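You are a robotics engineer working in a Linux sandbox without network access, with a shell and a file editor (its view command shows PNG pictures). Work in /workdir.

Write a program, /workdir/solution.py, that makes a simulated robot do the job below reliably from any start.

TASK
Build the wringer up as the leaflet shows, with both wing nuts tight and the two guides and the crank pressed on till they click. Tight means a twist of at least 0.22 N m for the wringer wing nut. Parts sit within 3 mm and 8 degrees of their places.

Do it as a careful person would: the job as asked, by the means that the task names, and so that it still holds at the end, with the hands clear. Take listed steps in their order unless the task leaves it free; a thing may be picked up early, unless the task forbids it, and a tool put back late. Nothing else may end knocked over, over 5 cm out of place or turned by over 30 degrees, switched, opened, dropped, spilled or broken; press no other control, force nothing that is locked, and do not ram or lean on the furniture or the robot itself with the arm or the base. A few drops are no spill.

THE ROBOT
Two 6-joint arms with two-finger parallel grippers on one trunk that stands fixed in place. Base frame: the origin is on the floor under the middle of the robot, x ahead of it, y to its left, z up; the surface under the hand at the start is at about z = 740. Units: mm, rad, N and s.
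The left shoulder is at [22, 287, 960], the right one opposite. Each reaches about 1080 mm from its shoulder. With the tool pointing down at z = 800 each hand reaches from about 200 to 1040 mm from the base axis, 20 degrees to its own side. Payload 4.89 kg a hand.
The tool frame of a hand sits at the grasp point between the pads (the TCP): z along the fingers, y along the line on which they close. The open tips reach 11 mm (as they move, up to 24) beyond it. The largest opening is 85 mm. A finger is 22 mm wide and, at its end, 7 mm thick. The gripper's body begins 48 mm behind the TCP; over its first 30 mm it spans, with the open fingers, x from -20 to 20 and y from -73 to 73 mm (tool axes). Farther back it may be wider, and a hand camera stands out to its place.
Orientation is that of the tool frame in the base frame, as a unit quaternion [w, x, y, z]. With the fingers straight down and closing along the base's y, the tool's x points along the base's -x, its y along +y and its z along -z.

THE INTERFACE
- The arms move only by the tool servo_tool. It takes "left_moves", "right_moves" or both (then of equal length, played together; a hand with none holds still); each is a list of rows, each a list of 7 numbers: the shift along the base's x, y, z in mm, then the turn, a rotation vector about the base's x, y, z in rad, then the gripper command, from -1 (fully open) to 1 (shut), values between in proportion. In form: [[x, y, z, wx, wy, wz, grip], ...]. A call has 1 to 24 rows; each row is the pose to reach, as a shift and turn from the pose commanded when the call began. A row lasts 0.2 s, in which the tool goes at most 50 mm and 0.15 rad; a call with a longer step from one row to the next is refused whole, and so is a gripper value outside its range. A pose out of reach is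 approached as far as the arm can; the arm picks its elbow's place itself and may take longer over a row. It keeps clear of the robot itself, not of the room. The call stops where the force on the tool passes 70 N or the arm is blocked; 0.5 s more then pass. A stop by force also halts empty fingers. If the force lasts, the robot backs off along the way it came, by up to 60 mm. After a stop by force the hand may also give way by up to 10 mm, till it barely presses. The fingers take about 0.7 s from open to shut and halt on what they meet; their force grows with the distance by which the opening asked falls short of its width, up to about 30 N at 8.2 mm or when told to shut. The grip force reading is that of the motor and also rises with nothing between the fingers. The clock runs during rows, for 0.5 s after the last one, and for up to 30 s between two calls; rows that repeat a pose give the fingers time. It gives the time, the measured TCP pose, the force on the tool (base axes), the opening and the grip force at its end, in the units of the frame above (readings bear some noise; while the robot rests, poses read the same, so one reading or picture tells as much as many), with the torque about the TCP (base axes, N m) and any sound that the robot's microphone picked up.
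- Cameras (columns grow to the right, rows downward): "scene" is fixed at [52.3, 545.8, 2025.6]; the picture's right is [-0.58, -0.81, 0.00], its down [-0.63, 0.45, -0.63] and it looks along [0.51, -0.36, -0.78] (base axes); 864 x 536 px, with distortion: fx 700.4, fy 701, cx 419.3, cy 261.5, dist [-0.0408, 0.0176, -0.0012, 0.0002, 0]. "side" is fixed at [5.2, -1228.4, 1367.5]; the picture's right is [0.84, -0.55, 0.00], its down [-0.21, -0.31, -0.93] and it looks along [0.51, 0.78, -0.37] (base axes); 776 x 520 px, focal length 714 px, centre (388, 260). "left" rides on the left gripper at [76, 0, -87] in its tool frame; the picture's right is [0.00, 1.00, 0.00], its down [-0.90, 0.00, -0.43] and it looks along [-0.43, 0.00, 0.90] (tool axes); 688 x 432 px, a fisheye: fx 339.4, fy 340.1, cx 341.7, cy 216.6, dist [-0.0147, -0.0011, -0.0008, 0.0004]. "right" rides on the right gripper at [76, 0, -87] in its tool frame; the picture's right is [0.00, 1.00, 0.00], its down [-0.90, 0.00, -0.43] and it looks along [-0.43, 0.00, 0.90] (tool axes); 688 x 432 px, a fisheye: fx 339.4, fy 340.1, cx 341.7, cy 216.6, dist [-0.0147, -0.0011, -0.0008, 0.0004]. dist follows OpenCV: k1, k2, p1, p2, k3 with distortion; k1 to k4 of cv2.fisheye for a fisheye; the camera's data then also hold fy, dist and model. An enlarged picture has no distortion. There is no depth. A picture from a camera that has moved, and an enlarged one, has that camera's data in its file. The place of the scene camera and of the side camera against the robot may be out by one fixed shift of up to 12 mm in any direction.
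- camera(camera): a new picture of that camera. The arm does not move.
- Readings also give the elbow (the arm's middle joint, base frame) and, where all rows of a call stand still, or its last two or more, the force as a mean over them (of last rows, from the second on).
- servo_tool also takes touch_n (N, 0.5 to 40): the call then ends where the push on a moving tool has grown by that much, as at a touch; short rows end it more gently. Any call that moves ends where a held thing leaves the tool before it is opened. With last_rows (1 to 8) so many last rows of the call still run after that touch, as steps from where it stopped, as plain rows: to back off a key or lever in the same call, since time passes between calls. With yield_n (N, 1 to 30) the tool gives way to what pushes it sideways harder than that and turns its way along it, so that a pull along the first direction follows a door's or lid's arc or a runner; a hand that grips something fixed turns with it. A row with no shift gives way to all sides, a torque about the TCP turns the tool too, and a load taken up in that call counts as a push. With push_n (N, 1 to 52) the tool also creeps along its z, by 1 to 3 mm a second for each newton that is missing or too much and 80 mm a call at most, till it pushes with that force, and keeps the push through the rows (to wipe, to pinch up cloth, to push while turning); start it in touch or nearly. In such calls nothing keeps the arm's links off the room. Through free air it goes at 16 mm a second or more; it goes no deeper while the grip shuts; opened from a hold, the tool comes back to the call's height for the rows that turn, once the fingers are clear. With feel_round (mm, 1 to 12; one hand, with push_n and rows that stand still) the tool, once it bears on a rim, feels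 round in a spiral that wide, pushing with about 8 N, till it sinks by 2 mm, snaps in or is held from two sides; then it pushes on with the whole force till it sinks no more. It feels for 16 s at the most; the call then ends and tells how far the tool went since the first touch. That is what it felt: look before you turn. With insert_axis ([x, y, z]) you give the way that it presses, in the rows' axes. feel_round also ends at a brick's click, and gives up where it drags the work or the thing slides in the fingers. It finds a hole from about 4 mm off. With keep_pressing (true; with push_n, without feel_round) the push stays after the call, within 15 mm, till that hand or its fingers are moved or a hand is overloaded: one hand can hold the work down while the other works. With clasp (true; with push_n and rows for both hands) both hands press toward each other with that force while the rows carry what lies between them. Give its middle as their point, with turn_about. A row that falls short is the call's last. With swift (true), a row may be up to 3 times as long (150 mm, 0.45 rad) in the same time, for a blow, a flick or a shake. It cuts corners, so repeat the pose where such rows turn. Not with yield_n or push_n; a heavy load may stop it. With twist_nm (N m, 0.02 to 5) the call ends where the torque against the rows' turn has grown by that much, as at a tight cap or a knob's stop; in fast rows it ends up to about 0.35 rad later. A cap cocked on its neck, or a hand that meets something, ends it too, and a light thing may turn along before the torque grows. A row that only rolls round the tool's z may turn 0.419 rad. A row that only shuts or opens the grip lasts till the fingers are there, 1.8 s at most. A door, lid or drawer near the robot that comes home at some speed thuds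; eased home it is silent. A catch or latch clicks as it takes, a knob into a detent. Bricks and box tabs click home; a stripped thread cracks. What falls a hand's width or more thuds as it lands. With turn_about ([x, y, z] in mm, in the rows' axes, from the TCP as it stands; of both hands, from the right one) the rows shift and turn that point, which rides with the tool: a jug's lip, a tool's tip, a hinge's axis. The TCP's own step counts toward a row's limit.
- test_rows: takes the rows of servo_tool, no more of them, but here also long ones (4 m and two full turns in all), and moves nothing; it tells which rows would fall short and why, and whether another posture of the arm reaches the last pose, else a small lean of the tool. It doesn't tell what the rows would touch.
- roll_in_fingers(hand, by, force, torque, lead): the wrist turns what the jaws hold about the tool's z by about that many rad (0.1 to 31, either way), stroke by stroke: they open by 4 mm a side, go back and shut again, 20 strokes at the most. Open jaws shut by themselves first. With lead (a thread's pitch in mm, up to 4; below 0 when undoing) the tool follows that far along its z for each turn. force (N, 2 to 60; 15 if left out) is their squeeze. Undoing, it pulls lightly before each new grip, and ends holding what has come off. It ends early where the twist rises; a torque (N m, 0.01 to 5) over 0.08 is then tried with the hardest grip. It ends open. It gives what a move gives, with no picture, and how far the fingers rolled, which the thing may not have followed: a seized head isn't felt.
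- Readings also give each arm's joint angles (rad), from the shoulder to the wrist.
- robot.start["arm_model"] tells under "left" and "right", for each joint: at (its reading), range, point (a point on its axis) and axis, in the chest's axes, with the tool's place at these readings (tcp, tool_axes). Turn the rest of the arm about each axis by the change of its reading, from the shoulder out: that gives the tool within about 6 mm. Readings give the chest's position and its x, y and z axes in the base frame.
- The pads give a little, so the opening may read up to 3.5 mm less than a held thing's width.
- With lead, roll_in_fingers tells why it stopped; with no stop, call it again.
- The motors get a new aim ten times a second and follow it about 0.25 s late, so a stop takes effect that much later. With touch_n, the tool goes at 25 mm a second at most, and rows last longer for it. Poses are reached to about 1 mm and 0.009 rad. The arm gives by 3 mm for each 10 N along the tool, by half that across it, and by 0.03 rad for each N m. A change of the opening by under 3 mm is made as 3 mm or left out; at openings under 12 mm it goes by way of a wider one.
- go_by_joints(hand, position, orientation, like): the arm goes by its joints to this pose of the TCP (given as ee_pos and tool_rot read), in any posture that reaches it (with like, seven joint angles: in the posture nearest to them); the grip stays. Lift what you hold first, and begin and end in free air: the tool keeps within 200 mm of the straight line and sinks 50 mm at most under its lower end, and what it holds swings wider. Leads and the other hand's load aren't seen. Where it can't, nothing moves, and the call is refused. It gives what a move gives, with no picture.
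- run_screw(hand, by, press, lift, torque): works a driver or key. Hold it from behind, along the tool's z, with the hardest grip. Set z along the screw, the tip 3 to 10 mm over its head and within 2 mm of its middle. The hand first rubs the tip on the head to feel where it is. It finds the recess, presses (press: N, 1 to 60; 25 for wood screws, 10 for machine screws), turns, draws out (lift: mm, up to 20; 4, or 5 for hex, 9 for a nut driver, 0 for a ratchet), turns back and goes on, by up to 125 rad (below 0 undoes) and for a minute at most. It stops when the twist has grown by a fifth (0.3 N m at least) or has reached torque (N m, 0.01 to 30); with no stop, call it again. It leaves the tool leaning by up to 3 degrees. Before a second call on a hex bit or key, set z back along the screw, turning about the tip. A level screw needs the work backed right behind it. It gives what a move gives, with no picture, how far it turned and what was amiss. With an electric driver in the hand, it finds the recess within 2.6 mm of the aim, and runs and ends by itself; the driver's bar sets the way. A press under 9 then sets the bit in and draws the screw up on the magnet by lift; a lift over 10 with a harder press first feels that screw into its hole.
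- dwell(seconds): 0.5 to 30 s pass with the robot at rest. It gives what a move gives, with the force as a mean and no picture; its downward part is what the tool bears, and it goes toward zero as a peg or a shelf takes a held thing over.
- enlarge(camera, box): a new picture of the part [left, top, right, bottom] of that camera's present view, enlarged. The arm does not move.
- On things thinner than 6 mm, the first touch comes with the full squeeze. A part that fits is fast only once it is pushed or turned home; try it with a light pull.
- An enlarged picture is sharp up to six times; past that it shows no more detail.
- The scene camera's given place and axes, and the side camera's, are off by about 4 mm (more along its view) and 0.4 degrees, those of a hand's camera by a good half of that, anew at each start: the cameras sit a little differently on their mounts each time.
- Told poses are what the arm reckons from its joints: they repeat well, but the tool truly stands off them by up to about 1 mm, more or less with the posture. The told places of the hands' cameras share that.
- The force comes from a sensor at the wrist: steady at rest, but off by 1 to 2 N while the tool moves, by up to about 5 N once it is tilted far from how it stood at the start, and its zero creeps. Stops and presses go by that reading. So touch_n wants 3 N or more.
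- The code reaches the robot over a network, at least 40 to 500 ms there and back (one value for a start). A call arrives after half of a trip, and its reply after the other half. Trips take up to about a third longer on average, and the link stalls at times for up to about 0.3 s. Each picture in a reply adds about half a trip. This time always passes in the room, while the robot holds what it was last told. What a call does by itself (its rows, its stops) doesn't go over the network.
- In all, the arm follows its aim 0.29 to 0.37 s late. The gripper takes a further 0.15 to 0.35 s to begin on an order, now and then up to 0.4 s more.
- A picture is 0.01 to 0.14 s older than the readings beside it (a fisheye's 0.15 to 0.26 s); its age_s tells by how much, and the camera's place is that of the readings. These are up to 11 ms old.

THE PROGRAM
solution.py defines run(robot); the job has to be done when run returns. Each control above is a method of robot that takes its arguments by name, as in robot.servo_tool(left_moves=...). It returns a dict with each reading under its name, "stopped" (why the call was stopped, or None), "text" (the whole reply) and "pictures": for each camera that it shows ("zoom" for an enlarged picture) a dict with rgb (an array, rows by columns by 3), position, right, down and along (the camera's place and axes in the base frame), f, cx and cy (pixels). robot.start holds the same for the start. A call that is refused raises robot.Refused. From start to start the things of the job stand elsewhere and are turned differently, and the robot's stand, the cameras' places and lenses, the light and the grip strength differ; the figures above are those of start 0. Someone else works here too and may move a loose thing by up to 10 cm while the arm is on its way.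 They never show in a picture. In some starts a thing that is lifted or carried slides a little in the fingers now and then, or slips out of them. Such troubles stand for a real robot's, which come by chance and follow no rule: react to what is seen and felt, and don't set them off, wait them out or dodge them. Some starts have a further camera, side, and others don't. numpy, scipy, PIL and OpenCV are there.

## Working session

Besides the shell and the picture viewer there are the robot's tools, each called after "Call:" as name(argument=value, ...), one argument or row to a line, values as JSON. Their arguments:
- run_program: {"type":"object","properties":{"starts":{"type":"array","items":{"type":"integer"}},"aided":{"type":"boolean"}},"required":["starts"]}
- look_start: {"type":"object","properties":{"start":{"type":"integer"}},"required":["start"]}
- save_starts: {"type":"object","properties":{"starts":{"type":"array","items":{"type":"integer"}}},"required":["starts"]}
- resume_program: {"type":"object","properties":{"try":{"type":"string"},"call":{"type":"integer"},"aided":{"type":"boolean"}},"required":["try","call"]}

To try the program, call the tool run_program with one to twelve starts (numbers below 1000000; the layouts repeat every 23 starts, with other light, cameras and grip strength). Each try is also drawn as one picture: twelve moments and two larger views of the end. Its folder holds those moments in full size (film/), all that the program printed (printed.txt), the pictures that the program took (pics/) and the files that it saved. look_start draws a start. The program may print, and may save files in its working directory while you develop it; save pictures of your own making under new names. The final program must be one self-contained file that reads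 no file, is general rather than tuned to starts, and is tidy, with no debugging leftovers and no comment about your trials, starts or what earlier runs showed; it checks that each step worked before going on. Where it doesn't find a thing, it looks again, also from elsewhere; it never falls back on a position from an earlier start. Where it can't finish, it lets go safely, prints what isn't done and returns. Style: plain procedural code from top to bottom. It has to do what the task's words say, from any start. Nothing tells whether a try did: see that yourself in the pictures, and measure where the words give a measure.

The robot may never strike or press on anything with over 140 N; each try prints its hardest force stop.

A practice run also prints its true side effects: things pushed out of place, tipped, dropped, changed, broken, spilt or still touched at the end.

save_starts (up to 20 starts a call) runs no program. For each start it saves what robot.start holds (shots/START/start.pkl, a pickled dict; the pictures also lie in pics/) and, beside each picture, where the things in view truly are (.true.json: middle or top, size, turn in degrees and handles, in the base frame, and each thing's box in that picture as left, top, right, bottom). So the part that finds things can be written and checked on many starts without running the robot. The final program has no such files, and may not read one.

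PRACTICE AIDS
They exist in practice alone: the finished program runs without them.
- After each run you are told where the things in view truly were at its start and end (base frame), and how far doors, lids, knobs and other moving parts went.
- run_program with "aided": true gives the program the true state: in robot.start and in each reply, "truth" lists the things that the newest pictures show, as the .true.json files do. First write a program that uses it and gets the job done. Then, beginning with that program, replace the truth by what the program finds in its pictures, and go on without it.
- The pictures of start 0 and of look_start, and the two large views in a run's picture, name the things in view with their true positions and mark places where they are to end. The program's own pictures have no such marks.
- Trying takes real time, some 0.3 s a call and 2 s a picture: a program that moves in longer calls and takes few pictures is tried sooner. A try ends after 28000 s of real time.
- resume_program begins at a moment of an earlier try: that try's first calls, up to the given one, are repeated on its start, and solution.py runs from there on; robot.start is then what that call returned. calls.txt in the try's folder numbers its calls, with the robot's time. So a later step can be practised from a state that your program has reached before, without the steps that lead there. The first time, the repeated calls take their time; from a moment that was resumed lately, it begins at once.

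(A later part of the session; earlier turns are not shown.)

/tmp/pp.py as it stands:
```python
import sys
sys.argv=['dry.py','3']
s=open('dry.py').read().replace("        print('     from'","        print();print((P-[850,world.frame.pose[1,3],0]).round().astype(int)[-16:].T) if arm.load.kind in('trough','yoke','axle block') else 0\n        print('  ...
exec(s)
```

Call:
run_program(
  starts=[212,213,214,215,216,217,218,219,220,221,222,223],
  aided=false,
)

```text
start 212: the program ran to its end; ended at 1569 s after 659 calls; force stops 0; side effects: none; picture: runs/045_start212/film.png
truly, at the start (base frame, mm): drip trough middle [676.0, -273.0, 752.0], turned 81.0 degrees; forked axle block middle [630.0, -53.0, 768.0], turned 59.0 degrees; forked axle block middle [792.0, -475.0, 768.0], turned 72.0 degrees; cream driven roller middle [658.0, 216.0, 766.0], turned 180.0 degrees; red top roller middle [732.0, 230.0, 766.0], turned 0.0 degrees; pale pressure block middle [1068.0, -356.0, 760.0], turned 33.0 degrees; pale pressure block middle [812.0, -592.0, 760.0], turned -160.0 degrees; steel coil spring middle [664.0, -591.0, 756.0], turned -145.0 degrees; steel coil spring middle [622.0, -477.0, 756.0], turned -171.0 degrees; green top yoke middle [826.0, 240.0, 746.0], turned -90.0 degrees; beech feed board middle [934.0, 317.0, 746.0], turned -111.0 degrees; wringer wing nut middle [782.0, -330.0, 748.0], turned 175.0 degrees; wringer wing nut middle [867.0, -510.0, 748.0], turned -47.0 degrees; black cloth guide middle [810.0, -266.0, 751.0], turned -144.0 degrees; black cloth guide middle [977.0, -190.0, 751.0], turned -20.0 degrees; wringer crank middle [892.0, -381.0, 753.0], turned -23.0 degrees
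truly, at the end (base frame, mm): drip trough middle [850.0, -100.0, 764.0], turned 90.0 degrees; forked axle block middle [850.0, 20.0, 849.0], turned 90.0 degrees; forked axle block middle [850.0, -218.0, 849.0], turned 90.0 degrees; cream driven roller middle [851.0, -112.0, 835.0], turned 180.0 degrees; red top roller middle [851.0, -99.0, 875.0], turned 0.0 degrees; pale pressure block middle [849.0, -219.0, 901.0], turned -90.0 degrees; pale pressure block middle [850.0, 19.0, 901.0], turned -90.0 degrees; steel coil spring middle [849.0, -218.0, 926.0], turned -124.0 degrees; steel coil spring middle [848.0, 19.0, 926.0], turned -155.0 degrees; green top yoke middle [850.0, -99.0, 950.0], turned -90.0 degrees; beech feed board middle [794.0, -101.0, 844.0], turned 90.0 degrees; wringer wing nut middle [873.0, -219.0, 965.0], turned 56.0 degrees; wringer wing nut middle [827.0, 19.0, 965.0], turned -135.0 degrees; black cloth guide middle [794.0, -15.0, 867.0], turned -152.0 degrees; black cloth guide middle [794.0, -185.0, 867.0], turned -113.0 degrees; wringer crank middle [850.0, -284.0, 802.0], turned 180.0 degrees
the pressure block lies otherwise than planned for
the wing nut slipped out of the fingers

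start 213: the program ran to its end; ended at 1507 s after 608 calls; force stops 0; side effects: none; picture: runs/045_start213/film.png
truly, at the start (base frame, mm): drip trough middle [680.0, -243.0, 752.0], turned 77.0 degrees; forked axle block middle [777.0, -521.0, 768.0], turned -89.0 degrees; forked axle block middle [968.0, -372.0, 768.0], turned 151.0 degrees; cream driven roller middle [658.0, 166.0, 766.0], turned 180.0 degrees; red top roller middle [732.0, 180.0, 766.0], turned 0.0 degrees; pale pressure block middle [775.0, -677.0, 760.0], turned -87.0 degrees; pale pressure block middle [637.0, -436.0, 760.0], turned -150.0 degrees; steel coil spring middle [965.0, -441.0, 756.0], turned -156.0 degrees; steel coil spring middle [650.0, -377.0, 756.0], turned -159.0 degrees; green top yoke middle [836.0, 155.0, 746.0], turned -93.0 degrees; beech feed board middle [939.0, 178.0, 746.0], turned 104.0 degrees; wringer wing nut middle [700.0, -619.0, 748.0], turned -132.0 degrees; wringer wing nut middle [864.0, -563.0, 748.0], turned 25.0 degrees; black cloth guide middle [698.0, -421.0, 751.0], turned -29.0 degrees; black cloth guide middle [935.0, -497.0, 751.0], turned -149.0 degrees; wringer crank middle [858.0, -402.0, 753.0], turned 16.0 degrees
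truly, at the end (base frame, mm): drip trough middle [851.0, -150.0, 764.0], turned 90.0 degrees; forked axle block middle [850.0, -30.0, 849.0], turned -90.0 degrees; forked axle block middle [850.0, -268.0, 849.0], turned 90.0 degrees; cream driven roller middle [851.0, -162.0, 835.0], turned 180.0 degrees; red top roller middle [851.0, -148.0, 875.0], turned 0.0 degrees; pale pressure block middle [850.0, -31.0, 901.0], turned -90.0 degrees; pale pressure block middle [850.0, -269.0, 901.0], turned -90.0 degrees; steel coil spring middle [849.0, -268.0, 926.0], turned -145.0 degrees; steel coil spring middle [848.0, -30.0, 926.0], turned -157.0 degrees; green top yoke middle [850.0, -151.0, 950.0], turned -90.0 degrees; beech feed board middle [794.0, -150.0, 844.0], turned 90.0 degrees; wringer wing nut middle [873.0, -269.0, 965.0], turned -121.0 degrees; wringer wing nut middle [827.0, -31.0, 965.0], turned -42.0 degrees; black cloth guide middle [794.0, -65.0, 867.0], turned -150.0 degrees; black cloth guide middle [794.0, -235.0, 867.0], turned -105.0 degrees; wringer crank middle [850.0, -334.0, 802.0], turned 180.0 degrees
the axle block slipped out of the fingers
the feed board slipped out of the fingers

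start 214: the program ran to its end; ended at 1788 s after 780 calls; force stops 0; side effects: none; picture: runs/045_start214/film.png
truly, at the start (base frame, mm): drip trough middle [632.0, 21.0, 752.0], turned -93.0 degrees; forked axle block middle [745.0, 56.0, 768.0], turned 110.0 degrees; forked axle block middle [687.0, -229.0, 768.0], turned -22.0 degrees; cream driven roller middle [658.0, 366.0, 766.0], turned 180.0 degrees; red top roller middle [732.0, 380.0, 766.0], turned 0.0 degrees; pale pressure block middle [1016.0, 29.0, 760.0], turned -18.0 degrees; pale pressure block middle [976.0, -167.0, 760.0], turned -4.0 degrees; steel coil spring middle [912.0, -282.0, 756.0], turned 3.0 degrees; steel coil spring middle [785.0, -290.0, 756.0], turned 98.0 degrees; green top yoke middle [820.0, 414.0, 746.0], turned -88.0 degrees; beech feed board middle [927.0, 287.0, 746.0], turned 98.0 degrees; wringer wing nut middle [630.0, -105.0, 748.0], turned -110.0 degrees; wringer wing nut middle [707.0, -129.0, 748.0], turned -60.0 degrees; black cloth guide middle [732.0, -329.0, 751.0], turned -144.0 degrees; black cloth guide middle [786.0, -348.0, 751.0], turned -136.0 degrees; wringer crank middle [839.0, -164.0, 753.0], turned 16.0 degrees
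truly, at the end (base frame, mm): drip trough middle [850.0, 49.0, 764.0], turned 90.0 degrees; forked axle block middle [850.0, 170.0, 849.0], turned 90.0 degrees; forked axle block middle [851.0, -69.0, 849.0], turned -90.0 degrees; cream driven roller middle [850.0, 38.0, 835.0], turned 180.0 degrees; red top roller middle [851.0, 51.0, 875.0], turned 180.0 degrees; pale pressure block middle [849.0, -69.0, 901.0], turned -90.0 degrees; pale pressure block middle [850.0, 169.0, 901.0], turned 90.0 degrees; steel coil spring middle [849.0, -70.0, 926.0], turned -128.0 degrees; steel coil spring middle [849.0, 169.0, 926.0], turned 129.0 degrees; green top yoke middle [851.0, 51.0, 950.0], turned 90.0 degrees; beech feed board middle [795.0, 51.0, 844.0], turned 90.0 degrees; wringer wing nut middle [873.0, -69.0, 965.0], turned 39.0 degrees; wringer wing nut middle [827.0, 169.0, 965.0], turned -162.0 degrees; black cloth guide middle [794.0, -35.0, 867.0], turned -99.0 degrees; black cloth guide middle [794.0, 135.0, 867.0], turned -45.0 degrees; wringer crank middle [849.0, -134.0, 802.0], turned 179.0 degrees
the axle block slipped out of the fingers
the spring slipped out of the fingers
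the wing nut slipped out of the fingers

start 215: the program ran to its end; ended at 2824 s after 945 calls; force stops 0; side effects: none; picture: runs/045_start215/film.png
truly, at the start (base frame, mm): drip trough middle [695.0, 385.0, 752.0], turned -71.0 degrees; forked axle block middle [715.0, 158.0, 768.0], turned 103.0 degrees; forked axle block middle [646.0, -81.0, 768.0], turned -8.0 degrees; cream driven roller middle [658.0, 666.0, 766.0], turned 180.0 degrees; red top roller middle [732.0, 680.0, 766.0], turned 0.0 degrees; pale pressure block middle [741.0, -45.0, 760.0], turned -39.0 degrees; pale pressure block middle [935.0, 412.0, 760.0], turned -22.0 degrees; steel coil spring middle [733.0, 100.0, 756.0], turned -131.0 degrees; steel coil spring middle [631.0, 18.0, 756.0], turned -139.0 degrees; green top yoke middle [812.0, 664.0, 746.0], turned -87.0 degrees; beech feed board middle [904.0, 781.0, 746.0], turned 82.0 degrees; wringer wing nut middle [1020.0, 295.0, 748.0], turned -134.0 degrees; wringer wing nut middle [1016.0, -15.0, 748.0], turned 70.0 degrees; black cloth guide middle [640.0, 246.0, 751.0], turned 47.0 degrees; black cloth guide middle [781.0, 81.0, 751.0], turned 155.0 degrees; wringer crank middle [896.0, 97.0, 753.0], turned -27.0 degrees
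truly, at the end (base frame, mm): drip trough middle [850.0, 350.0, 764.0], turned 90.0 degrees; forked axle block middle [850.0, 470.0, 849.0], turned 90.0 degrees; forked axle block middle [850.0, 231.0, 850.0], turned 90.0 degrees; cream driven roller middle [850.0, 338.0, 835.0], turned -180.0 degrees; red top roller middle [850.0, 351.0, 875.0], turned -1.0 degrees; pale pressure block middle [850.0, 469.0, 901.0], turned -90.0 degrees; pale pressure block middle [850.0, 231.0, 901.0], turned 90.0 degrees; steel coil spring middle [848.0, 470.0, 926.0], turned -113.0 degrees; steel coil spring middle [848.0, 231.0, 927.0], turned -111.0 degrees; green top yoke middle [851.0, 350.0, 950.0], turned -90.0 degrees; beech feed board middle [794.0, 351.0, 844.0], turned 90.0 degrees; wringer wing nut middle [827.0, 469.0, 965.0], turned 65.0 degrees; wringer wing nut middle [873.0, 231.0, 965.0], turned 57.0 degrees; black cloth guide middle [794.0, 265.0, 867.0], turned -54.0 degrees; black cloth guide middle [794.0, 435.0, 867.0], turned 164.0 degrees; wringer crank middle [851.0, 166.0, 802.0], turned -1.0 degrees
the wing nut slipped out of the fingers
the guide slipped out of the fingers
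the crank slipped out of the fingers
the crank is not clearly seen where it was
stopped in row 12 (right hand): the arm was blocked (forearm on something outside); the commanded pose is now the measured one
the crank is not home yet
stopped in row 5 (right hand): the arm was blocked (forearm on something outside); the commanded pose is now the measured one
the crank is not home yet

start 216: the program ran to its end; ended at 1610 s after 664 calls; force stops 0; side effects: none; picture: runs/045_start216/film.png
truly, at the start (base frame, mm): drip trough middle [644.0, -91.0, 752.0], turned 78.0 degrees; forked axle block middle [708.0, -455.0, 768.0], turned 127.0 degrees; forked axle block middle [834.0, -489.0, 768.0], turned -136.0 degrees; cream driven roller middle [658.0, 266.0, 766.0], turned 180.0 degrees; red top roller middle [732.0, 280.0, 766.0], turned 0.0 degrees; pale pressure block middle [745.0, -18.0, 760.0], turned -5.0 degrees; pale pressure block middle [682.0, -354.0, 760.0], turned -141.0 degrees; steel coil spring middle [731.0, -139.0, 756.0], turned -73.0 degrees; steel coil spring middle [983.0, -416.0, 756.0], turned -133.0 degrees; green top yoke middle [873.0, 290.0, 746.0], turned -101.0 degrees; beech feed board middle [983.0, -13.0, 746.0], turned 117.0 degrees; wringer wing nut middle [621.0, -434.0, 748.0], turned -27.0 degrees; wringer wing nut middle [839.0, -307.0, 748.0], turned -97.0 degrees; black cloth guide middle [936.0, -558.0, 751.0], turned 130.0 degrees; black cloth guide middle [891.0, -259.0, 751.0], turned -62.0 degrees; wringer crank middle [1012.0, -300.0, 753.0], turned 27.0 degrees
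truly, at the end (base frame, mm): drip trough middle [851.0, -50.0, 764.0], turned 90.0 degrees; forked axle block middle [850.0, -169.0, 849.0], turned 90.0 degrees; forked axle block middle [850.0, 70.0, 849.0], turned -90.0 degrees; cream driven roller middle [850.0, -62.0, 835.0], turned 180.0 degrees; red top roller middle [851.0, -48.0, 875.0], turned 0.0 degrees; pale pressure block middle [850.0, -169.0, 901.0], turned -90.0 degrees; pale pressure block middle [850.0, 69.0, 901.0], turned -90.0 degrees; steel coil spring middle [848.0, 69.0, 926.0], turned -44.0 degrees; steel coil spring middle [849.0, -169.0, 926.0], turned -111.0 degrees; green top yoke middle [850.0, -49.0, 950.0], turned 90.0 degrees; beech feed board middle [795.0, -50.0, 844.0], turned -90.0 degrees; wringer wing nut middle [827.0, 69.0, 965.0], turned 47.0 degrees; wringer wing nut middle [873.0, -169.0, 965.0], turned -125.0 degrees; black cloth guide middle [794.0, 35.0, 867.0], turned -45.0 degrees; black cloth guide middle [794.0, -135.0, 867.0], turned -90.0 degrees; wringer crank middle [850.0, -234.0, 802.0], turned 179.0 degrees

start 217: the program ran to its end; ended at 1683 s after 713 calls; force stops 0; side effects: none; picture: runs/045_start217/film.png
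truly, at the start (base frame, mm): drip trough middle [644.0, 51.0, 752.0], turned -79.0 degrees; forked axle block middle [744.0, 54.0, 768.0], turned -175.0 degrees; forked axle block middle [684.0, -92.0, 768.0], turned 10.0 degrees; cream driven roller middle [658.0, 366.0, 766.0], turned 180.0 degrees; red top roller middle [732.0, 380.0, 766.0], turned 0.0 degrees; pale pressure block middle [932.0, 71.0, 760.0], turned 165.0 degrees; pale pressure block middle [750.0, -113.0, 760.0], turned 174.0 degrees; steel coil spring middle [680.0, -312.0, 756.0], turned 12.0 degrees; steel coil spring middle [766.0, -280.0, 756.0], turned 13.0 degrees; green top yoke middle [818.0, 370.0, 746.0], turned -90.0 degrees; beech feed board middle [922.0, 494.0, 746.0], turned -92.0 degrees; wringer wing nut middle [755.0, -53.0, 748.0], turned 51.0 degrees; wringer wing nut middle [1007.0, -174.0, 748.0], turned -160.0 degrees; black cloth guide middle [653.0, -185.0, 751.0], turned 29.0 degrees; black cloth guide middle [728.0, -358.0, 751.0], turned -46.0 degrees; wringer crank middle [893.0, -259.0, 753.0], turned 16.0 degrees
truly, at the end (base frame, mm): drip trough middle [849.0, 50.0, 764.0], turned 90.0 degrees; forked axle block middle [850.0, -69.0, 849.0], turned 90.0 degrees; forked axle block middle [850.0, 170.0, 849.0], turned 90.0 degrees; cream driven roller middle [850.0, 38.0, 835.0], turned -180.0 degrees; red top roller middle [850.0, 51.0, 875.0], turned -180.0 degrees; pale pressure block middle [850.0, -69.0, 901.0], turned -90.0 degrees; pale pressure block middle [850.0, 169.0, 901.0], turned -90.0 degrees; steel coil spring middle [849.0, -69.0, 926.0], turned 8.0 degrees; steel coil spring middle [849.0, 169.0, 926.0], turned 68.0 degrees; green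 top yoke middle [849.0, 49.0, 950.0], turned 90.0 degrees; beech feed board middle [794.0, 50.0, 844.0], turned 90.0 degrees; wringer wing nut middle [827.0, 169.0, 965.0], turned -2.0 degrees; wringer wing nut middle [873.0, -69.0, 965.0], turned 18.0 degrees; black cloth guide middle [794.0, -35.0, 867.0], turned -56.0 degrees; black cloth guide middle [794.0, 135.0, 867.0], turned -46.0 degrees; wringer crank middle [848.0, -134.0, 802.0], turned 180.0 degrees

start 218: the program ran to its end; ended at 2181 s after 809 calls; force stops 0; side effects: none; picture: runs/045_start218/film.png
truly, at the start (base frame, mm): drip trough middle [690.0, 71.0, 752.0], turned -88.0 degrees; forked axle block middle [740.0, -441.0, 768.0], turned -25.0 degrees; forked axle block middle [678.0, -68.0, 768.0], turned -165.0 degrees; cream driven roller middle [658.0, 366.0, 766.0], turned 180.0 degrees; red top roller middle [732.0, 380.0, 766.0], turned 0.0 degrees; pale pressure block middle [991.0, -35.0, 760.0], turned -130.0 degrees; pale pressure block middle [953.0, -285.0, 760.0], turned -111.0 degrees; steel coil spring middle [727.0, -331.0, 756.0], turned 178.0 degrees; steel coil spring middle [861.0, -303.0, 756.0], turned -81.0 degrees; green top yoke middle [916.0, 389.0, 746.0], turned -176.0 degrees; beech feed board middle [999.0, 176.0, 746.0], turned -85.0 degrees; wringer wing nut middle [870.0, -109.0, 748.0], turned 165.0 degrees; wringer wing nut middle [701.0, -149.0, 748.0], turned 147.0 degrees; black cloth guide middle [637.0, -157.0, 751.0], turned 172.0 degrees; black cloth guide middle [1059.0, -55.0, 751.0], turned -144.0 degrees; wringer crank middle [851.0, -209.0, 753.0], turned 10.0 degrees
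truly, at the end (base frame, mm): drip trough middle [850.0, 50.0, 764.0], turned 90.0 degrees; forked axle block middle [850.0, -69.0, 849.0], turned -90.0 degrees; forked axle block middle [850.0, 170.0, 849.0], turned -90.0 degrees; cream driven roller middle [850.0, 38.0, 835.0], turned -180.0 degrees; red top roller middle [850.0, 51.0, 875.0], turned 180.0 degrees; pale pressure block middle [849.0, -69.0, 901.0], turned 90.0 degrees; pale pressure block middle [850.0, 169.0, 901.0], turned -90.0 degrees; steel coil spring middle [849.0, 169.0, 926.0], turned -127.0 degrees; steel coil spring middle [849.0, -70.0, 926.0], turned -67.0 degrees; green top yoke middle [850.0, 51.0, 950.0], turned 90.0 degrees; beech feed board middle [794.0, 50.0, 844.0], turned 90.0 degrees; wringer wing nut middle [873.0, -69.0, 965.0], turned 31.0 degrees; wringer wing nut middle [827.0, 169.0, 965.0], turned 59.0 degrees; black cloth guide middle [794.0, 135.0, 867.0], turned -43.0 degrees; black cloth guide middle [794.0, -35.0, 867.0], turned -31.0 degrees; wringer crank middle [850.0, -134.0, 802.0], turned 2.0 degrees
the axle block is not where it was
the pressure block slipped out of the fingers
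the feed board slipped out of the fingers
the crank is not clearly seen where it was

start 219: the program ran to its end; ended at 1712 s after 672 calls; force stops 0; side effects: none; picture: runs/045_start219/film.png
truly, at the start (base frame, mm): drip trough middle [653.0, -145.0, 752.0], turned -90.0 degrees; forked axle block middle [788.0, -560.0, 768.0], turned -10.0 degrees; forked axle block middle [711.0, -582.0, 768.0], turned 113.0 degrees; cream driven roller middle [658.0, 216.0, 766.0], turned 180.0 degrees; red top roller middle [732.0, 230.0, 766.0], turned 0.0 degrees; pale pressure block middle [743.0, -77.0, 760.0], turned -5.0 degrees; pale pressure block middle [638.0, -417.0, 760.0], turned 9.0 degrees; steel coil spring middle [594.0, -158.0, 756.0], turned 64.0 degrees; steel coil spring middle [857.0, -291.0, 756.0], turned -51.0 degrees; green top yoke middle [908.0, 224.0, 746.0], turned -95.0 degrees; beech feed board middle [1009.0, 89.0, 746.0], turned -97.0 degrees; wringer wing nut middle [721.0, -284.0, 748.0], turned 146.0 degrees; wringer wing nut middle [756.0, -206.0, 748.0], turned -28.0 degrees; black cloth guide middle [943.0, -282.0, 751.0], turned -63.0 degrees; black cloth guide middle [712.0, -439.0, 751.0], turned -135.0 degrees; wringer crank middle [934.0, -381.0, 753.0], turned 28.0 degrees
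truly, at the end (base frame, mm): drip trough middle [850.0, -100.0, 764.0], turned -90.0 degrees; forked axle block middle [850.0, -219.0, 849.0], turned 90.0 degrees; forked axle block middle [850.0, 20.0, 849.0], turned 90.0 degrees; cream driven roller middle [850.0, -112.0, 835.0], turned -180.0 degrees; red top roller middle [850.0, -98.0, 875.0], turned 0.0 degrees; pale pressure block middle [850.0, -219.0, 901.0], turned -90.0 degrees; pale pressure block middle [850.0, 19.0, 901.0], turned 90.0 degrees; steel coil spring middle [849.0, 19.0, 926.0], turned 112.0 degrees; steel coil spring middle [848.0, -219.0, 926.0], turned -141.0 degrees; green top yoke middle [850.0, -100.0, 950.0], turned -90.0 degrees; beech feed board middle [794.0, -99.0, 844.0], turned 90.0 degrees; wringer wing nut middle [827.0, 19.0, 965.0], turned 18.0 degrees; wringer wing nut middle [873.0, -219.0, 965.0], turned 9.0 degrees; black cloth guide middle [794.0, -15.0, 867.0], turned -55.0 degrees; black cloth guide middle [794.0, -185.0, 867.0], turned -74.0 degrees; wringer crank middle [851.0, -284.0, 802.0], turned 13.0 degrees

start 220: the program ran to its end; ended at 2381 s after 848 calls; force stops 0; side effects: none; picture: runs/045_start220/film.png
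truly, at the start (base frame, mm): drip trough middle [649.0, -89.0, 752.0], turned -92.0 degrees; forked axle block middle [686.0, -409.0, 768.0], turned 140.0 degrees; forked axle block middle [759.0, -552.0, 768.0], turned 86.0 degrees; cream driven roller middle [658.0, 166.0, 766.0], turned 180.0 degrees; red top roller middle [732.0, 180.0, 766.0], turned 0.0 degrees; pale pressure block middle [943.0, -163.0, 760.0], turned -159.0 degrees; pale pressure block middle [664.0, -322.0, 760.0], turned -71.0 degrees; steel coil spring middle [645.0, -234.0, 756.0], turned 118.0 degrees; steel coil spring middle [787.0, -617.0, 756.0], turned -31.0 degrees; green top yoke middle [829.0, 248.0, 746.0], turned -88.0 degrees; beech feed board middle [957.0, 192.0, 746.0], turned 110.0 degrees; wringer wing nut middle [915.0, -413.0, 748.0], turned 14.0 degrees; wringer wing nut middle [940.0, -329.0, 748.0], turned 175.0 degrees; black cloth guide middle [1000.0, -541.0, 751.0], turned -70.0 degrees; black cloth guide middle [669.0, -673.0, 751.0], turned 60.0 degrees; wringer crank middle [817.0, -376.0, 753.0], turned -18.0 degrees
truly, at the end (base frame, mm): drip trough middle [850.0, -150.0, 764.0], turned -90.0 degrees; forked axle block middle [850.0, -30.0, 849.0], turned 90.0 degrees; forked axle block middle [850.0, -269.0, 849.0], turned 90.0 degrees; cream driven roller middle [850.0, -162.0, 835.0], turned -180.0 degrees; red top roller middle [851.0, -149.0, 875.0], turned 0.0 degrees; pale pressure block middle [850.0, -269.0, 901.0], turned 90.0 degrees; pale pressure block middle [850.0, -31.0, 901.0], turned -90.0 degrees; steel coil spring middle [849.0, -31.0, 926.0], turned 113.0 degrees; steel coil spring middle [848.0, -268.0, 926.0], turned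 -1.0 degrees; green top yoke middle [850.0, -150.0, 950.0], turned 90.0 degrees; beech feed board middle [794.0, -150.0, 844.0], turned 90.0 degrees; wringer wing nut middle [873.0, -269.0, 965.0], turned -127.0 degrees; wringer wing nut middle [827.0, -31.0, 965.0], turned 87.0 degrees; black cloth guide middle [794.0, -235.0, 867.0], turned -80.0 degrees; black cloth guide middle [794.0, -65.0, 867.0], turned -51.0 degrees; wringer crank middle [849.0, -334.0, 802.0], turned 180.0 degrees
the axle block slipped out of the fingers
the feed board slipped out of the fingers
the feed board lies otherwise than planned for
the feed board is not home yet

start 221: the program ran to its end; ended at 2104 s after 781 calls; force stops 0; side effects: none; picture: runs/045_start221/film.png
truly, at the start (base frame, mm): drip trough middle [731.0, -68.0, 752.0], turned 97.0 degrees; forked axle block middle [649.0, -78.0, 768.0], turned 165.0 degrees; forked axle block middle [674.0, -208.0, 768.0], turned 73.0 degrees; cream driven roller middle [658.0, 266.0, 766.0], turned 180.0 degrees; red top roller middle [732.0, 280.0, 766.0], turned 0.0 degrees; pale pressure block middle [966.0, -107.0, 760.0], turned 83.0 degrees; pale pressure block middle [689.0, -282.0, 760.0], turned 18.0 degrees; steel coil spring middle [922.0, -196.0, 756.0], turned 177.0 degrees; steel coil spring middle [877.0, -281.0, 756.0], turned -174.0 degrees; green top yoke middle [844.0, 279.0, 746.0], turned -85.0 degrees; beech feed board middle [952.0, 259.0, 746.0], turned 94.0 degrees; wringer wing nut middle [746.0, -468.0, 748.0], turned -123.0 degrees; wringer wing nut middle [705.0, -375.0, 748.0], turned -115.0 degrees; black cloth guide middle [1117.0, -312.0, 751.0], turned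 -87.0 degrees; black cloth guide middle [999.0, -376.0, 751.0], turned -60.0 degrees; wringer crank middle [901.0, -365.0, 753.0], turned -14.0 degrees
truly, at the end (base frame, mm): drip trough middle [850.0, -51.0, 764.0], turned -90.0 degrees; forked axle block middle [850.0, -169.0, 849.0], turned 90.0 degrees; forked axle block middle [850.0, 70.0, 849.0], turned 90.0 degrees; cream driven roller middle [850.0, -62.0, 835.0], turned 0.0 degrees; red top roller middle [850.0, -49.0, 875.0], turned 0.0 degrees; pale pressure block middle [850.0, -169.0, 901.0], turned -90.0 degrees; pale pressure block middle [850.0, 69.0, 901.0], turned 90.0 degrees; steel coil spring middle [851.0, -169.0, 926.0], turned 68.0 degrees; steel coil spring middle [849.0, 70.0, 926.0], turned 171.0 degrees; green top yoke middle [850.0, -49.0, 950.0], turned -90.0 degrees; beech feed board middle [793.0, -50.0, 844.0], turned 90.0 degrees; wringer wing nut middle [873.0, -169.0, 965.0], turned -131.0 degrees; wringer wing nut middle [827.0, 69.0, 965.0], turned -108.0 degrees; black cloth guide middle [794.0, -135.0, 867.0], turned -126.0 degrees; black cloth guide middle [794.0, 35.0, 867.0], turned -40.0 degrees; wringer crank middle [851.0, -234.0, 802.0], turned 3.0 degrees
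the cream roller does not lie in the fingers as it should
the cream roller is not clearly seen where it was
the wing nut is not clearly seen where it was

start 222: the program ran to its end; ended at 2044 s after 817 calls; force stops 0; side effects: none; picture: runs/045_start222/film.png
truly, at the start (base frame, mm): drip trough middle [675.0, -103.0, 752.0], turned 57.0 degrees; forked axle block middle [1025.0, -282.0, 768.0], turned 110.0 degrees; forked axle block middle [828.0, -660.0, 768.0], turned 131.0 degrees; cream driven roller middle [658.0, 166.0, 766.0], turned 180.0 degrees; red top roller middle [732.0, 180.0, 766.0], turned 0.0 degrees; pale pressure block middle [722.0, -626.0, 760.0], turned 177.0 degrees; pale pressure block middle [830.0, -346.0, 760.0], turned -179.0 degrees; steel coil spring middle [633.0, -456.0, 756.0], turned -81.0 degrees; steel coil spring middle [1005.0, -518.0, 756.0], turned 139.0 degrees; green top yoke middle [845.0, 144.0, 746.0], turned -90.0 degrees; beech feed board middle [976.0, 7.0, 746.0], turned 101.0 degrees; wringer wing nut middle [762.0, -304.0, 748.0], turned 24.0 degrees; wringer wing nut middle [927.0, -269.0, 748.0], turned -48.0 degrees; black cloth guide middle [776.0, -365.0, 751.0], turned -78.0 degrees; black cloth guide middle [919.0, -381.0, 751.0], turned 75.0 degrees; wringer crank middle [845.0, -489.0, 753.0], turned -11.0 degrees
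truly, at the end (base frame, mm): drip trough middle [850.0, -150.0, 764.0], turned 90.0 degrees; forked axle block middle [850.0, -268.0, 849.0], turned 90.0 degrees; forked axle block middle [850.0, -30.0, 849.0], turned 90.0 degrees; cream driven roller middle [850.0, -162.0, 835.0], turned 180.0 degrees; red top roller middle [851.0, -148.0, 875.0], turned 0.0 degrees; pale pressure block middle [850.0, -31.0, 901.0], turned -90.0 degrees; pale pressure block middle [850.0, -269.0, 901.0], turned 90.0 degrees; steel coil spring middle [848.0, -31.0, 926.0], turned -68.0 degrees; steel coil spring middle [850.0, -269.0, 926.0], turned 158.0 degrees; green top yoke middle [850.0, -149.0, 950.0], turned -90.0 degrees; beech feed board middle [794.0, -149.0, 844.0], turned 90.0 degrees; wringer wing nut middle [827.0, -31.0, 965.0], turned 108.0 degrees; wringer wing nut middle [873.0, -269.0, 965.0], turned 56.0 degrees; black cloth guide middle [794.0, -65.0, 867.0], turned -30.0 degrees; black cloth guide middle [794.0, -235.0, 867.0], turned -100.0 degrees; wringer crank middle [850.0, -334.0, 802.0], turned 179.0 degrees
the trough lies otherwise than planned for
the trough slipped out of the fingers
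the axle block slipped out of the fingers
the axle block slipped out of the fingers
the wing nut slipped out of the fingers
the wing nut slipped out of the fingers
the crank slipped out of the fingers

start 223: the program ran to its end; ended at 1974 s after 817 calls; force stops 0; side effects: none; picture: runs/045_start223/film.png
truly, at the start (base frame, mm): drip trough middle [687.0, -96.0, 752.0], turned 122.0 degrees; forked axle block middle [862.0, -529.0, 768.0], turned -1.0 degrees; forked axle block middle [778.0, -358.0, 768.0], turned -159.0 degrees; cream driven roller middle [658.0, 166.0, 766.0], turned 180.0 degrees; red top roller middle [732.0, 180.0, 766.0], turned 0.0 degrees; pale pressure block middle [710.0, -426.0, 760.0], turned 95.0 degrees; pale pressure block middle [732.0, -562.0, 760.0], turned 121.0 degrees; steel coil spring middle [822.0, -635.0, 756.0], turned 155.0 degrees; steel coil spring middle [1053.0, -274.0, 756.0], turned -93.0 degrees; green top yoke middle [842.0, 170.0, 746.0], turned -104.0 degrees; beech feed board middle [973.0, -108.0, 746.0], turned 77.0 degrees; wringer wing nut middle [661.0, -230.0, 748.0], turned -75.0 degrees; wringer wing nut middle [926.0, -257.0, 748.0], turned 105.0 degrees; black cloth guide middle [944.0, -549.0, 751.0], turned -67.0 degrees; black cloth guide middle [983.0, -366.0, 751.0], turned -29.0 degrees; wringer crank middle [879.0, -424.0, 753.0], turned 1.0 degrees
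truly, at the end (base frame, mm): drip trough middle [850.0, -150.0, 764.0], turned -90.0 degrees; forked axle block middle [850.0, -268.0, 849.0], turned 90.0 degrees; forked axle block middle [850.0, -30.0, 849.0], turned -90.0 degrees; cream driven roller middle [851.0, -162.0, 835.0], turned 180.0 degrees; red top roller middle [850.0, -148.0, 875.0], turned 0.0 degrees; pale pressure block middle [849.0, -31.0, 901.0], turned 90.0 degrees; pale pressure block middle [850.0, -269.0, 901.0], turned 90.0 degrees; steel coil spring middle [849.0, -31.0, 926.0], turned 159.0 degrees; steel coil spring middle [851.0, -269.0, 926.0], turned -134.0 degrees; green top yoke middle [851.0, -150.0, 950.0], turned -90.0 degrees; beech feed board middle [794.0, -149.0, 844.0], turned -90.0 degrees; wringer wing nut middle [873.0, -269.0, 965.0], turned -121.0 degrees; wringer wing nut middle [827.0, -31.0, 965.0], turned 87.0 degrees; black cloth guide middle [794.0, -65.0, 867.0], turned -36.0 degrees; black cloth guide middle [794.0, -235.0, 867.0], turned -175.0 degrees; wringer crank middle [850.0, -334.0, 802.0], turned 179.0 degrees
the trough slipped out of the fingers
the spring slipped out of the fingers
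the spring slipped out of the fingers
the spring is not clearly seen where it was
```

```bash
cd /workdir; sync; ls runs/045_start215 | head; cat dev/pp.py; grep -n -iE "blocked|snap" runs/045_start215/calls.txt | cut -c1-220 | tail; tail -n 3 runs/045_start215/calls.txt | cut -c1-300
```

```text
calls.txt
film
film.png
pics
printed.txt
solution.py
#!/usr/bin/env python3
# pp.py RUN_START from_call to_call [cols] [width] : montage of a plain run's pictures -> pics/m1.png
import sys,glob,cv2,numpy as np
r,s=sys.argv[1].split('_');d=f'/workdir/runs/{int(r):03d}_start{s}'
calls=[l.split() for l in open(d+'/calls.txt')];e=[c for c in calls if c[3] in('enlarge','camera')]
fs=sorted([f for f in glob.glob(d+'/pics/*.png') if '/000_' not in f],key=lambda f:int(f.split('/')[-1].split('_')[0]))
print(len(e),len(fs))
want=eval(sys.argv[2]);cols=int(sys.argv[3]) if len(sys.argv)>3 else 5;w=int(sys.argv[4]) if len(sys.argv)>4 else 300
ims=[]
for c,f in zip(e,fs):
    if int(c[0]) in want:
        im=cv2.resize(cv2.imread(f),(w,w),interpolation=cv2.INTER_AREA);cv2.putText(im,f'{c[0]} {c[1]}s',(4,16),0,.55,(0,255,255),2);ims.append(im)
ims+=[ims[0]*0]*(-len(ims)%cols)
cv2.imwrite('/workdir/pics/m1.png',np.vstack([np.hstack(ims[i:i+cols]) for i in range(0,len(ims),cols)]))
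943 2815.8 s servo_tool
944 2821.3 s servo_tool
945 2823.7 s servo_tool
```

```bash
cd /workdir; ls; ls dev dev/src bak runs | head -120; wc -l solution.py; cat dev/src/*.py | diff - solution.py | head
```

```text
bak
dev
mont.py
pics
runs
shots
solution.py
start0
bak:
src_037
src_041b
src_044
src_045

dev:
_p.py
c1.py
c2.py
c3.py
c4.py
c5.py
cal.pkl
cal2.pkl
col.pkl
d2.py
dims.py
drops.py
dry.py
e1.py
e10.py
e11.py
e12.py
e13.py
e14.py
e15.py
e16.py
e17.py
e18.py
e19.py
e2.py
e3.py
e4.py
e5.py
e6.py
e7.py
e8.py
e9.py
ed.py
ev.sh
f1.py
f2.py
f3.py
f4.py
fitdims.py
geo.py
harness.py
k1.py
lay.py
lay2.py
lg.sh
lib0.py
mk.py
mk.sh
mkstate.py
odd.sh
p1.py
p10.py
p11.py
p12.py
p14.py
p2.py
p3.py
p4.py
p5.py
p6.py
p7.py
p8.py
p9.py
pp.py
seg.sh
slides.py
src
t1.py
t10.py
t11.py
t12.py
t13.py
t14.py
t15.py
t16.py
t17.py
t18.py
t19.py
t2.py
t20.py
t21.py
t26.py
t27.py
t3.py
t4.py
t5.py
t6.py
t7.py
t8.py
t9.py
tl.py
tri.py
tries.py
vv.py

dev/src:
01_head.py
02_shapes.py
03_reach.py
04_vision.py
05_moves.py
06_survey.py
07_plan.py
08_handle.py
09_fit.py
10_run.py

runs:
002_start0
003_start0
004_start0
005_start10
005_start11
2270 solution.py
```

```bash
cd /workdir; ls runs/045_start215 | head; ls runs/045_start215/film; ls runs/045_start215/pics | wc -l; tail -30 runs/045_start215/printed.txt; wc -l runs/045_start215/calls.txt; tail -80 runs/045_start215/calls.txt
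```

```text
calls.txt
film
film.png
pics
printed.txt
solution.py
00_0s.png
01_55s.png
02_130s.png
03_218s.png
04_360s.png
05_557s.png
06_873s.png
07_1116s.png
08_1380s.png
09_1765s.png
10_2295s.png
11_2824s.png
554
the wing nut slipped out of the fingers
the guide slipped out of the fingers
the crank slipped out of the fingers
the crank is not clearly seen where it was
stopped in row 12 (right hand): the arm was blocked (forearm on something outside); the commanded pose is now the measured one
the crank is not home yet
stopped in row 5 (right hand): the arm was blocked (forearm on something outside); the commanded pose is now the measured one
the crank is not home yet
945 runs/045_start215/calls.txt
866 2514.2 s servo_tool
867 2516.0 s servo_tool
868 2517.9 s servo_tool
869 2519.8 s servo_tool
870 2521.1 s servo_tool
871 2522.3 s servo_tool
872 2523.6 s servo_tool
873 2524.8 s servo_tool
874 2526.1 s servo_tool
875 2528.2 s servo_tool
876 2533.7 s servo_tool
877 2538.5 s servo_tool
878 2544.1 s servo_tool
879 2549.6 s servo_tool
880 2555.1 s servo_tool
881 2560.6 s servo_tool
882 2566.1 s servo_tool
883 2571.6 s servo_tool
884 2577.1 s servo_tool
885 2579.9 s servo_tool
886 2585.5 s servo_tool
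887 2590.9 s servo_tool
888 2596.4 s servo_tool
889 2601.9 s servo_tool
890 2607.3 s servo_tool
891 2612.8 s servo_tool
892 2616.7 s servo_tool
893 2617.1 s enlarge
894 2623.0 s servo_tool
895 2628.5 s servo_tool
896 2633.9 s servo_tool
897 2639.4 s servo_tool
898 2640.8 s servo_tool
899 2641.2 s enlarge
900 2647.0 s servo_tool
901 2652.4 s servo_tool
902 2657.9 s servo_tool
903 2662.1 s servo_tool
904 2662.6 s enlarge
905 2668.4 s servo_tool
906 2673.9 s servo_tool
907 2679.4 s servo_tool
908 2682.0 s servo_tool
909 2682.6 s enlarge
910 2687.8 s servo_tool
911 2693.3 s servo_tool
912 2698.8 s servo_tool
913 2704.3 s servo_tool
914 2709.8 s servo_tool
915 2712.2 s servo_tool
916 2717.8 s servo_tool
917 2723.3 s servo_tool
918 2728.7 s servo_tool
919 2734.3 s servo_tool
920 2739.7 s servo_tool
921 2745.2 s servo_tool
922 2750.7 s servo_tool
923 2754.0 s servo_tool
924 2757.6 s servo_tool
925 2759.6 s servo_tool
926 2761.5 s servo_tool
927 2763.3 s servo_tool
928 2764.6 s servo_tool
929 2765.9 s servo_tool
930 2767.2 s servo_tool
931 2768.4 s servo_tool
932 2769.7 s servo_tool
933 2770.9 s servo_tool
934 2772.1 s servo_tool
935 2774.3 s servo_tool
936 2779.8 s servo_tool
937 2782.6 s servo_tool
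938 2788.1 s servo_tool
939 2793.6 s servo_tool
940 2799.1 s servo_tool
941 2804.7 s servo_tool
942 2810.4 s servo_tool
943 2815.8 s servo_tool
944 2821.3 s servo_tool
945 2823.7 s servo_tool
```

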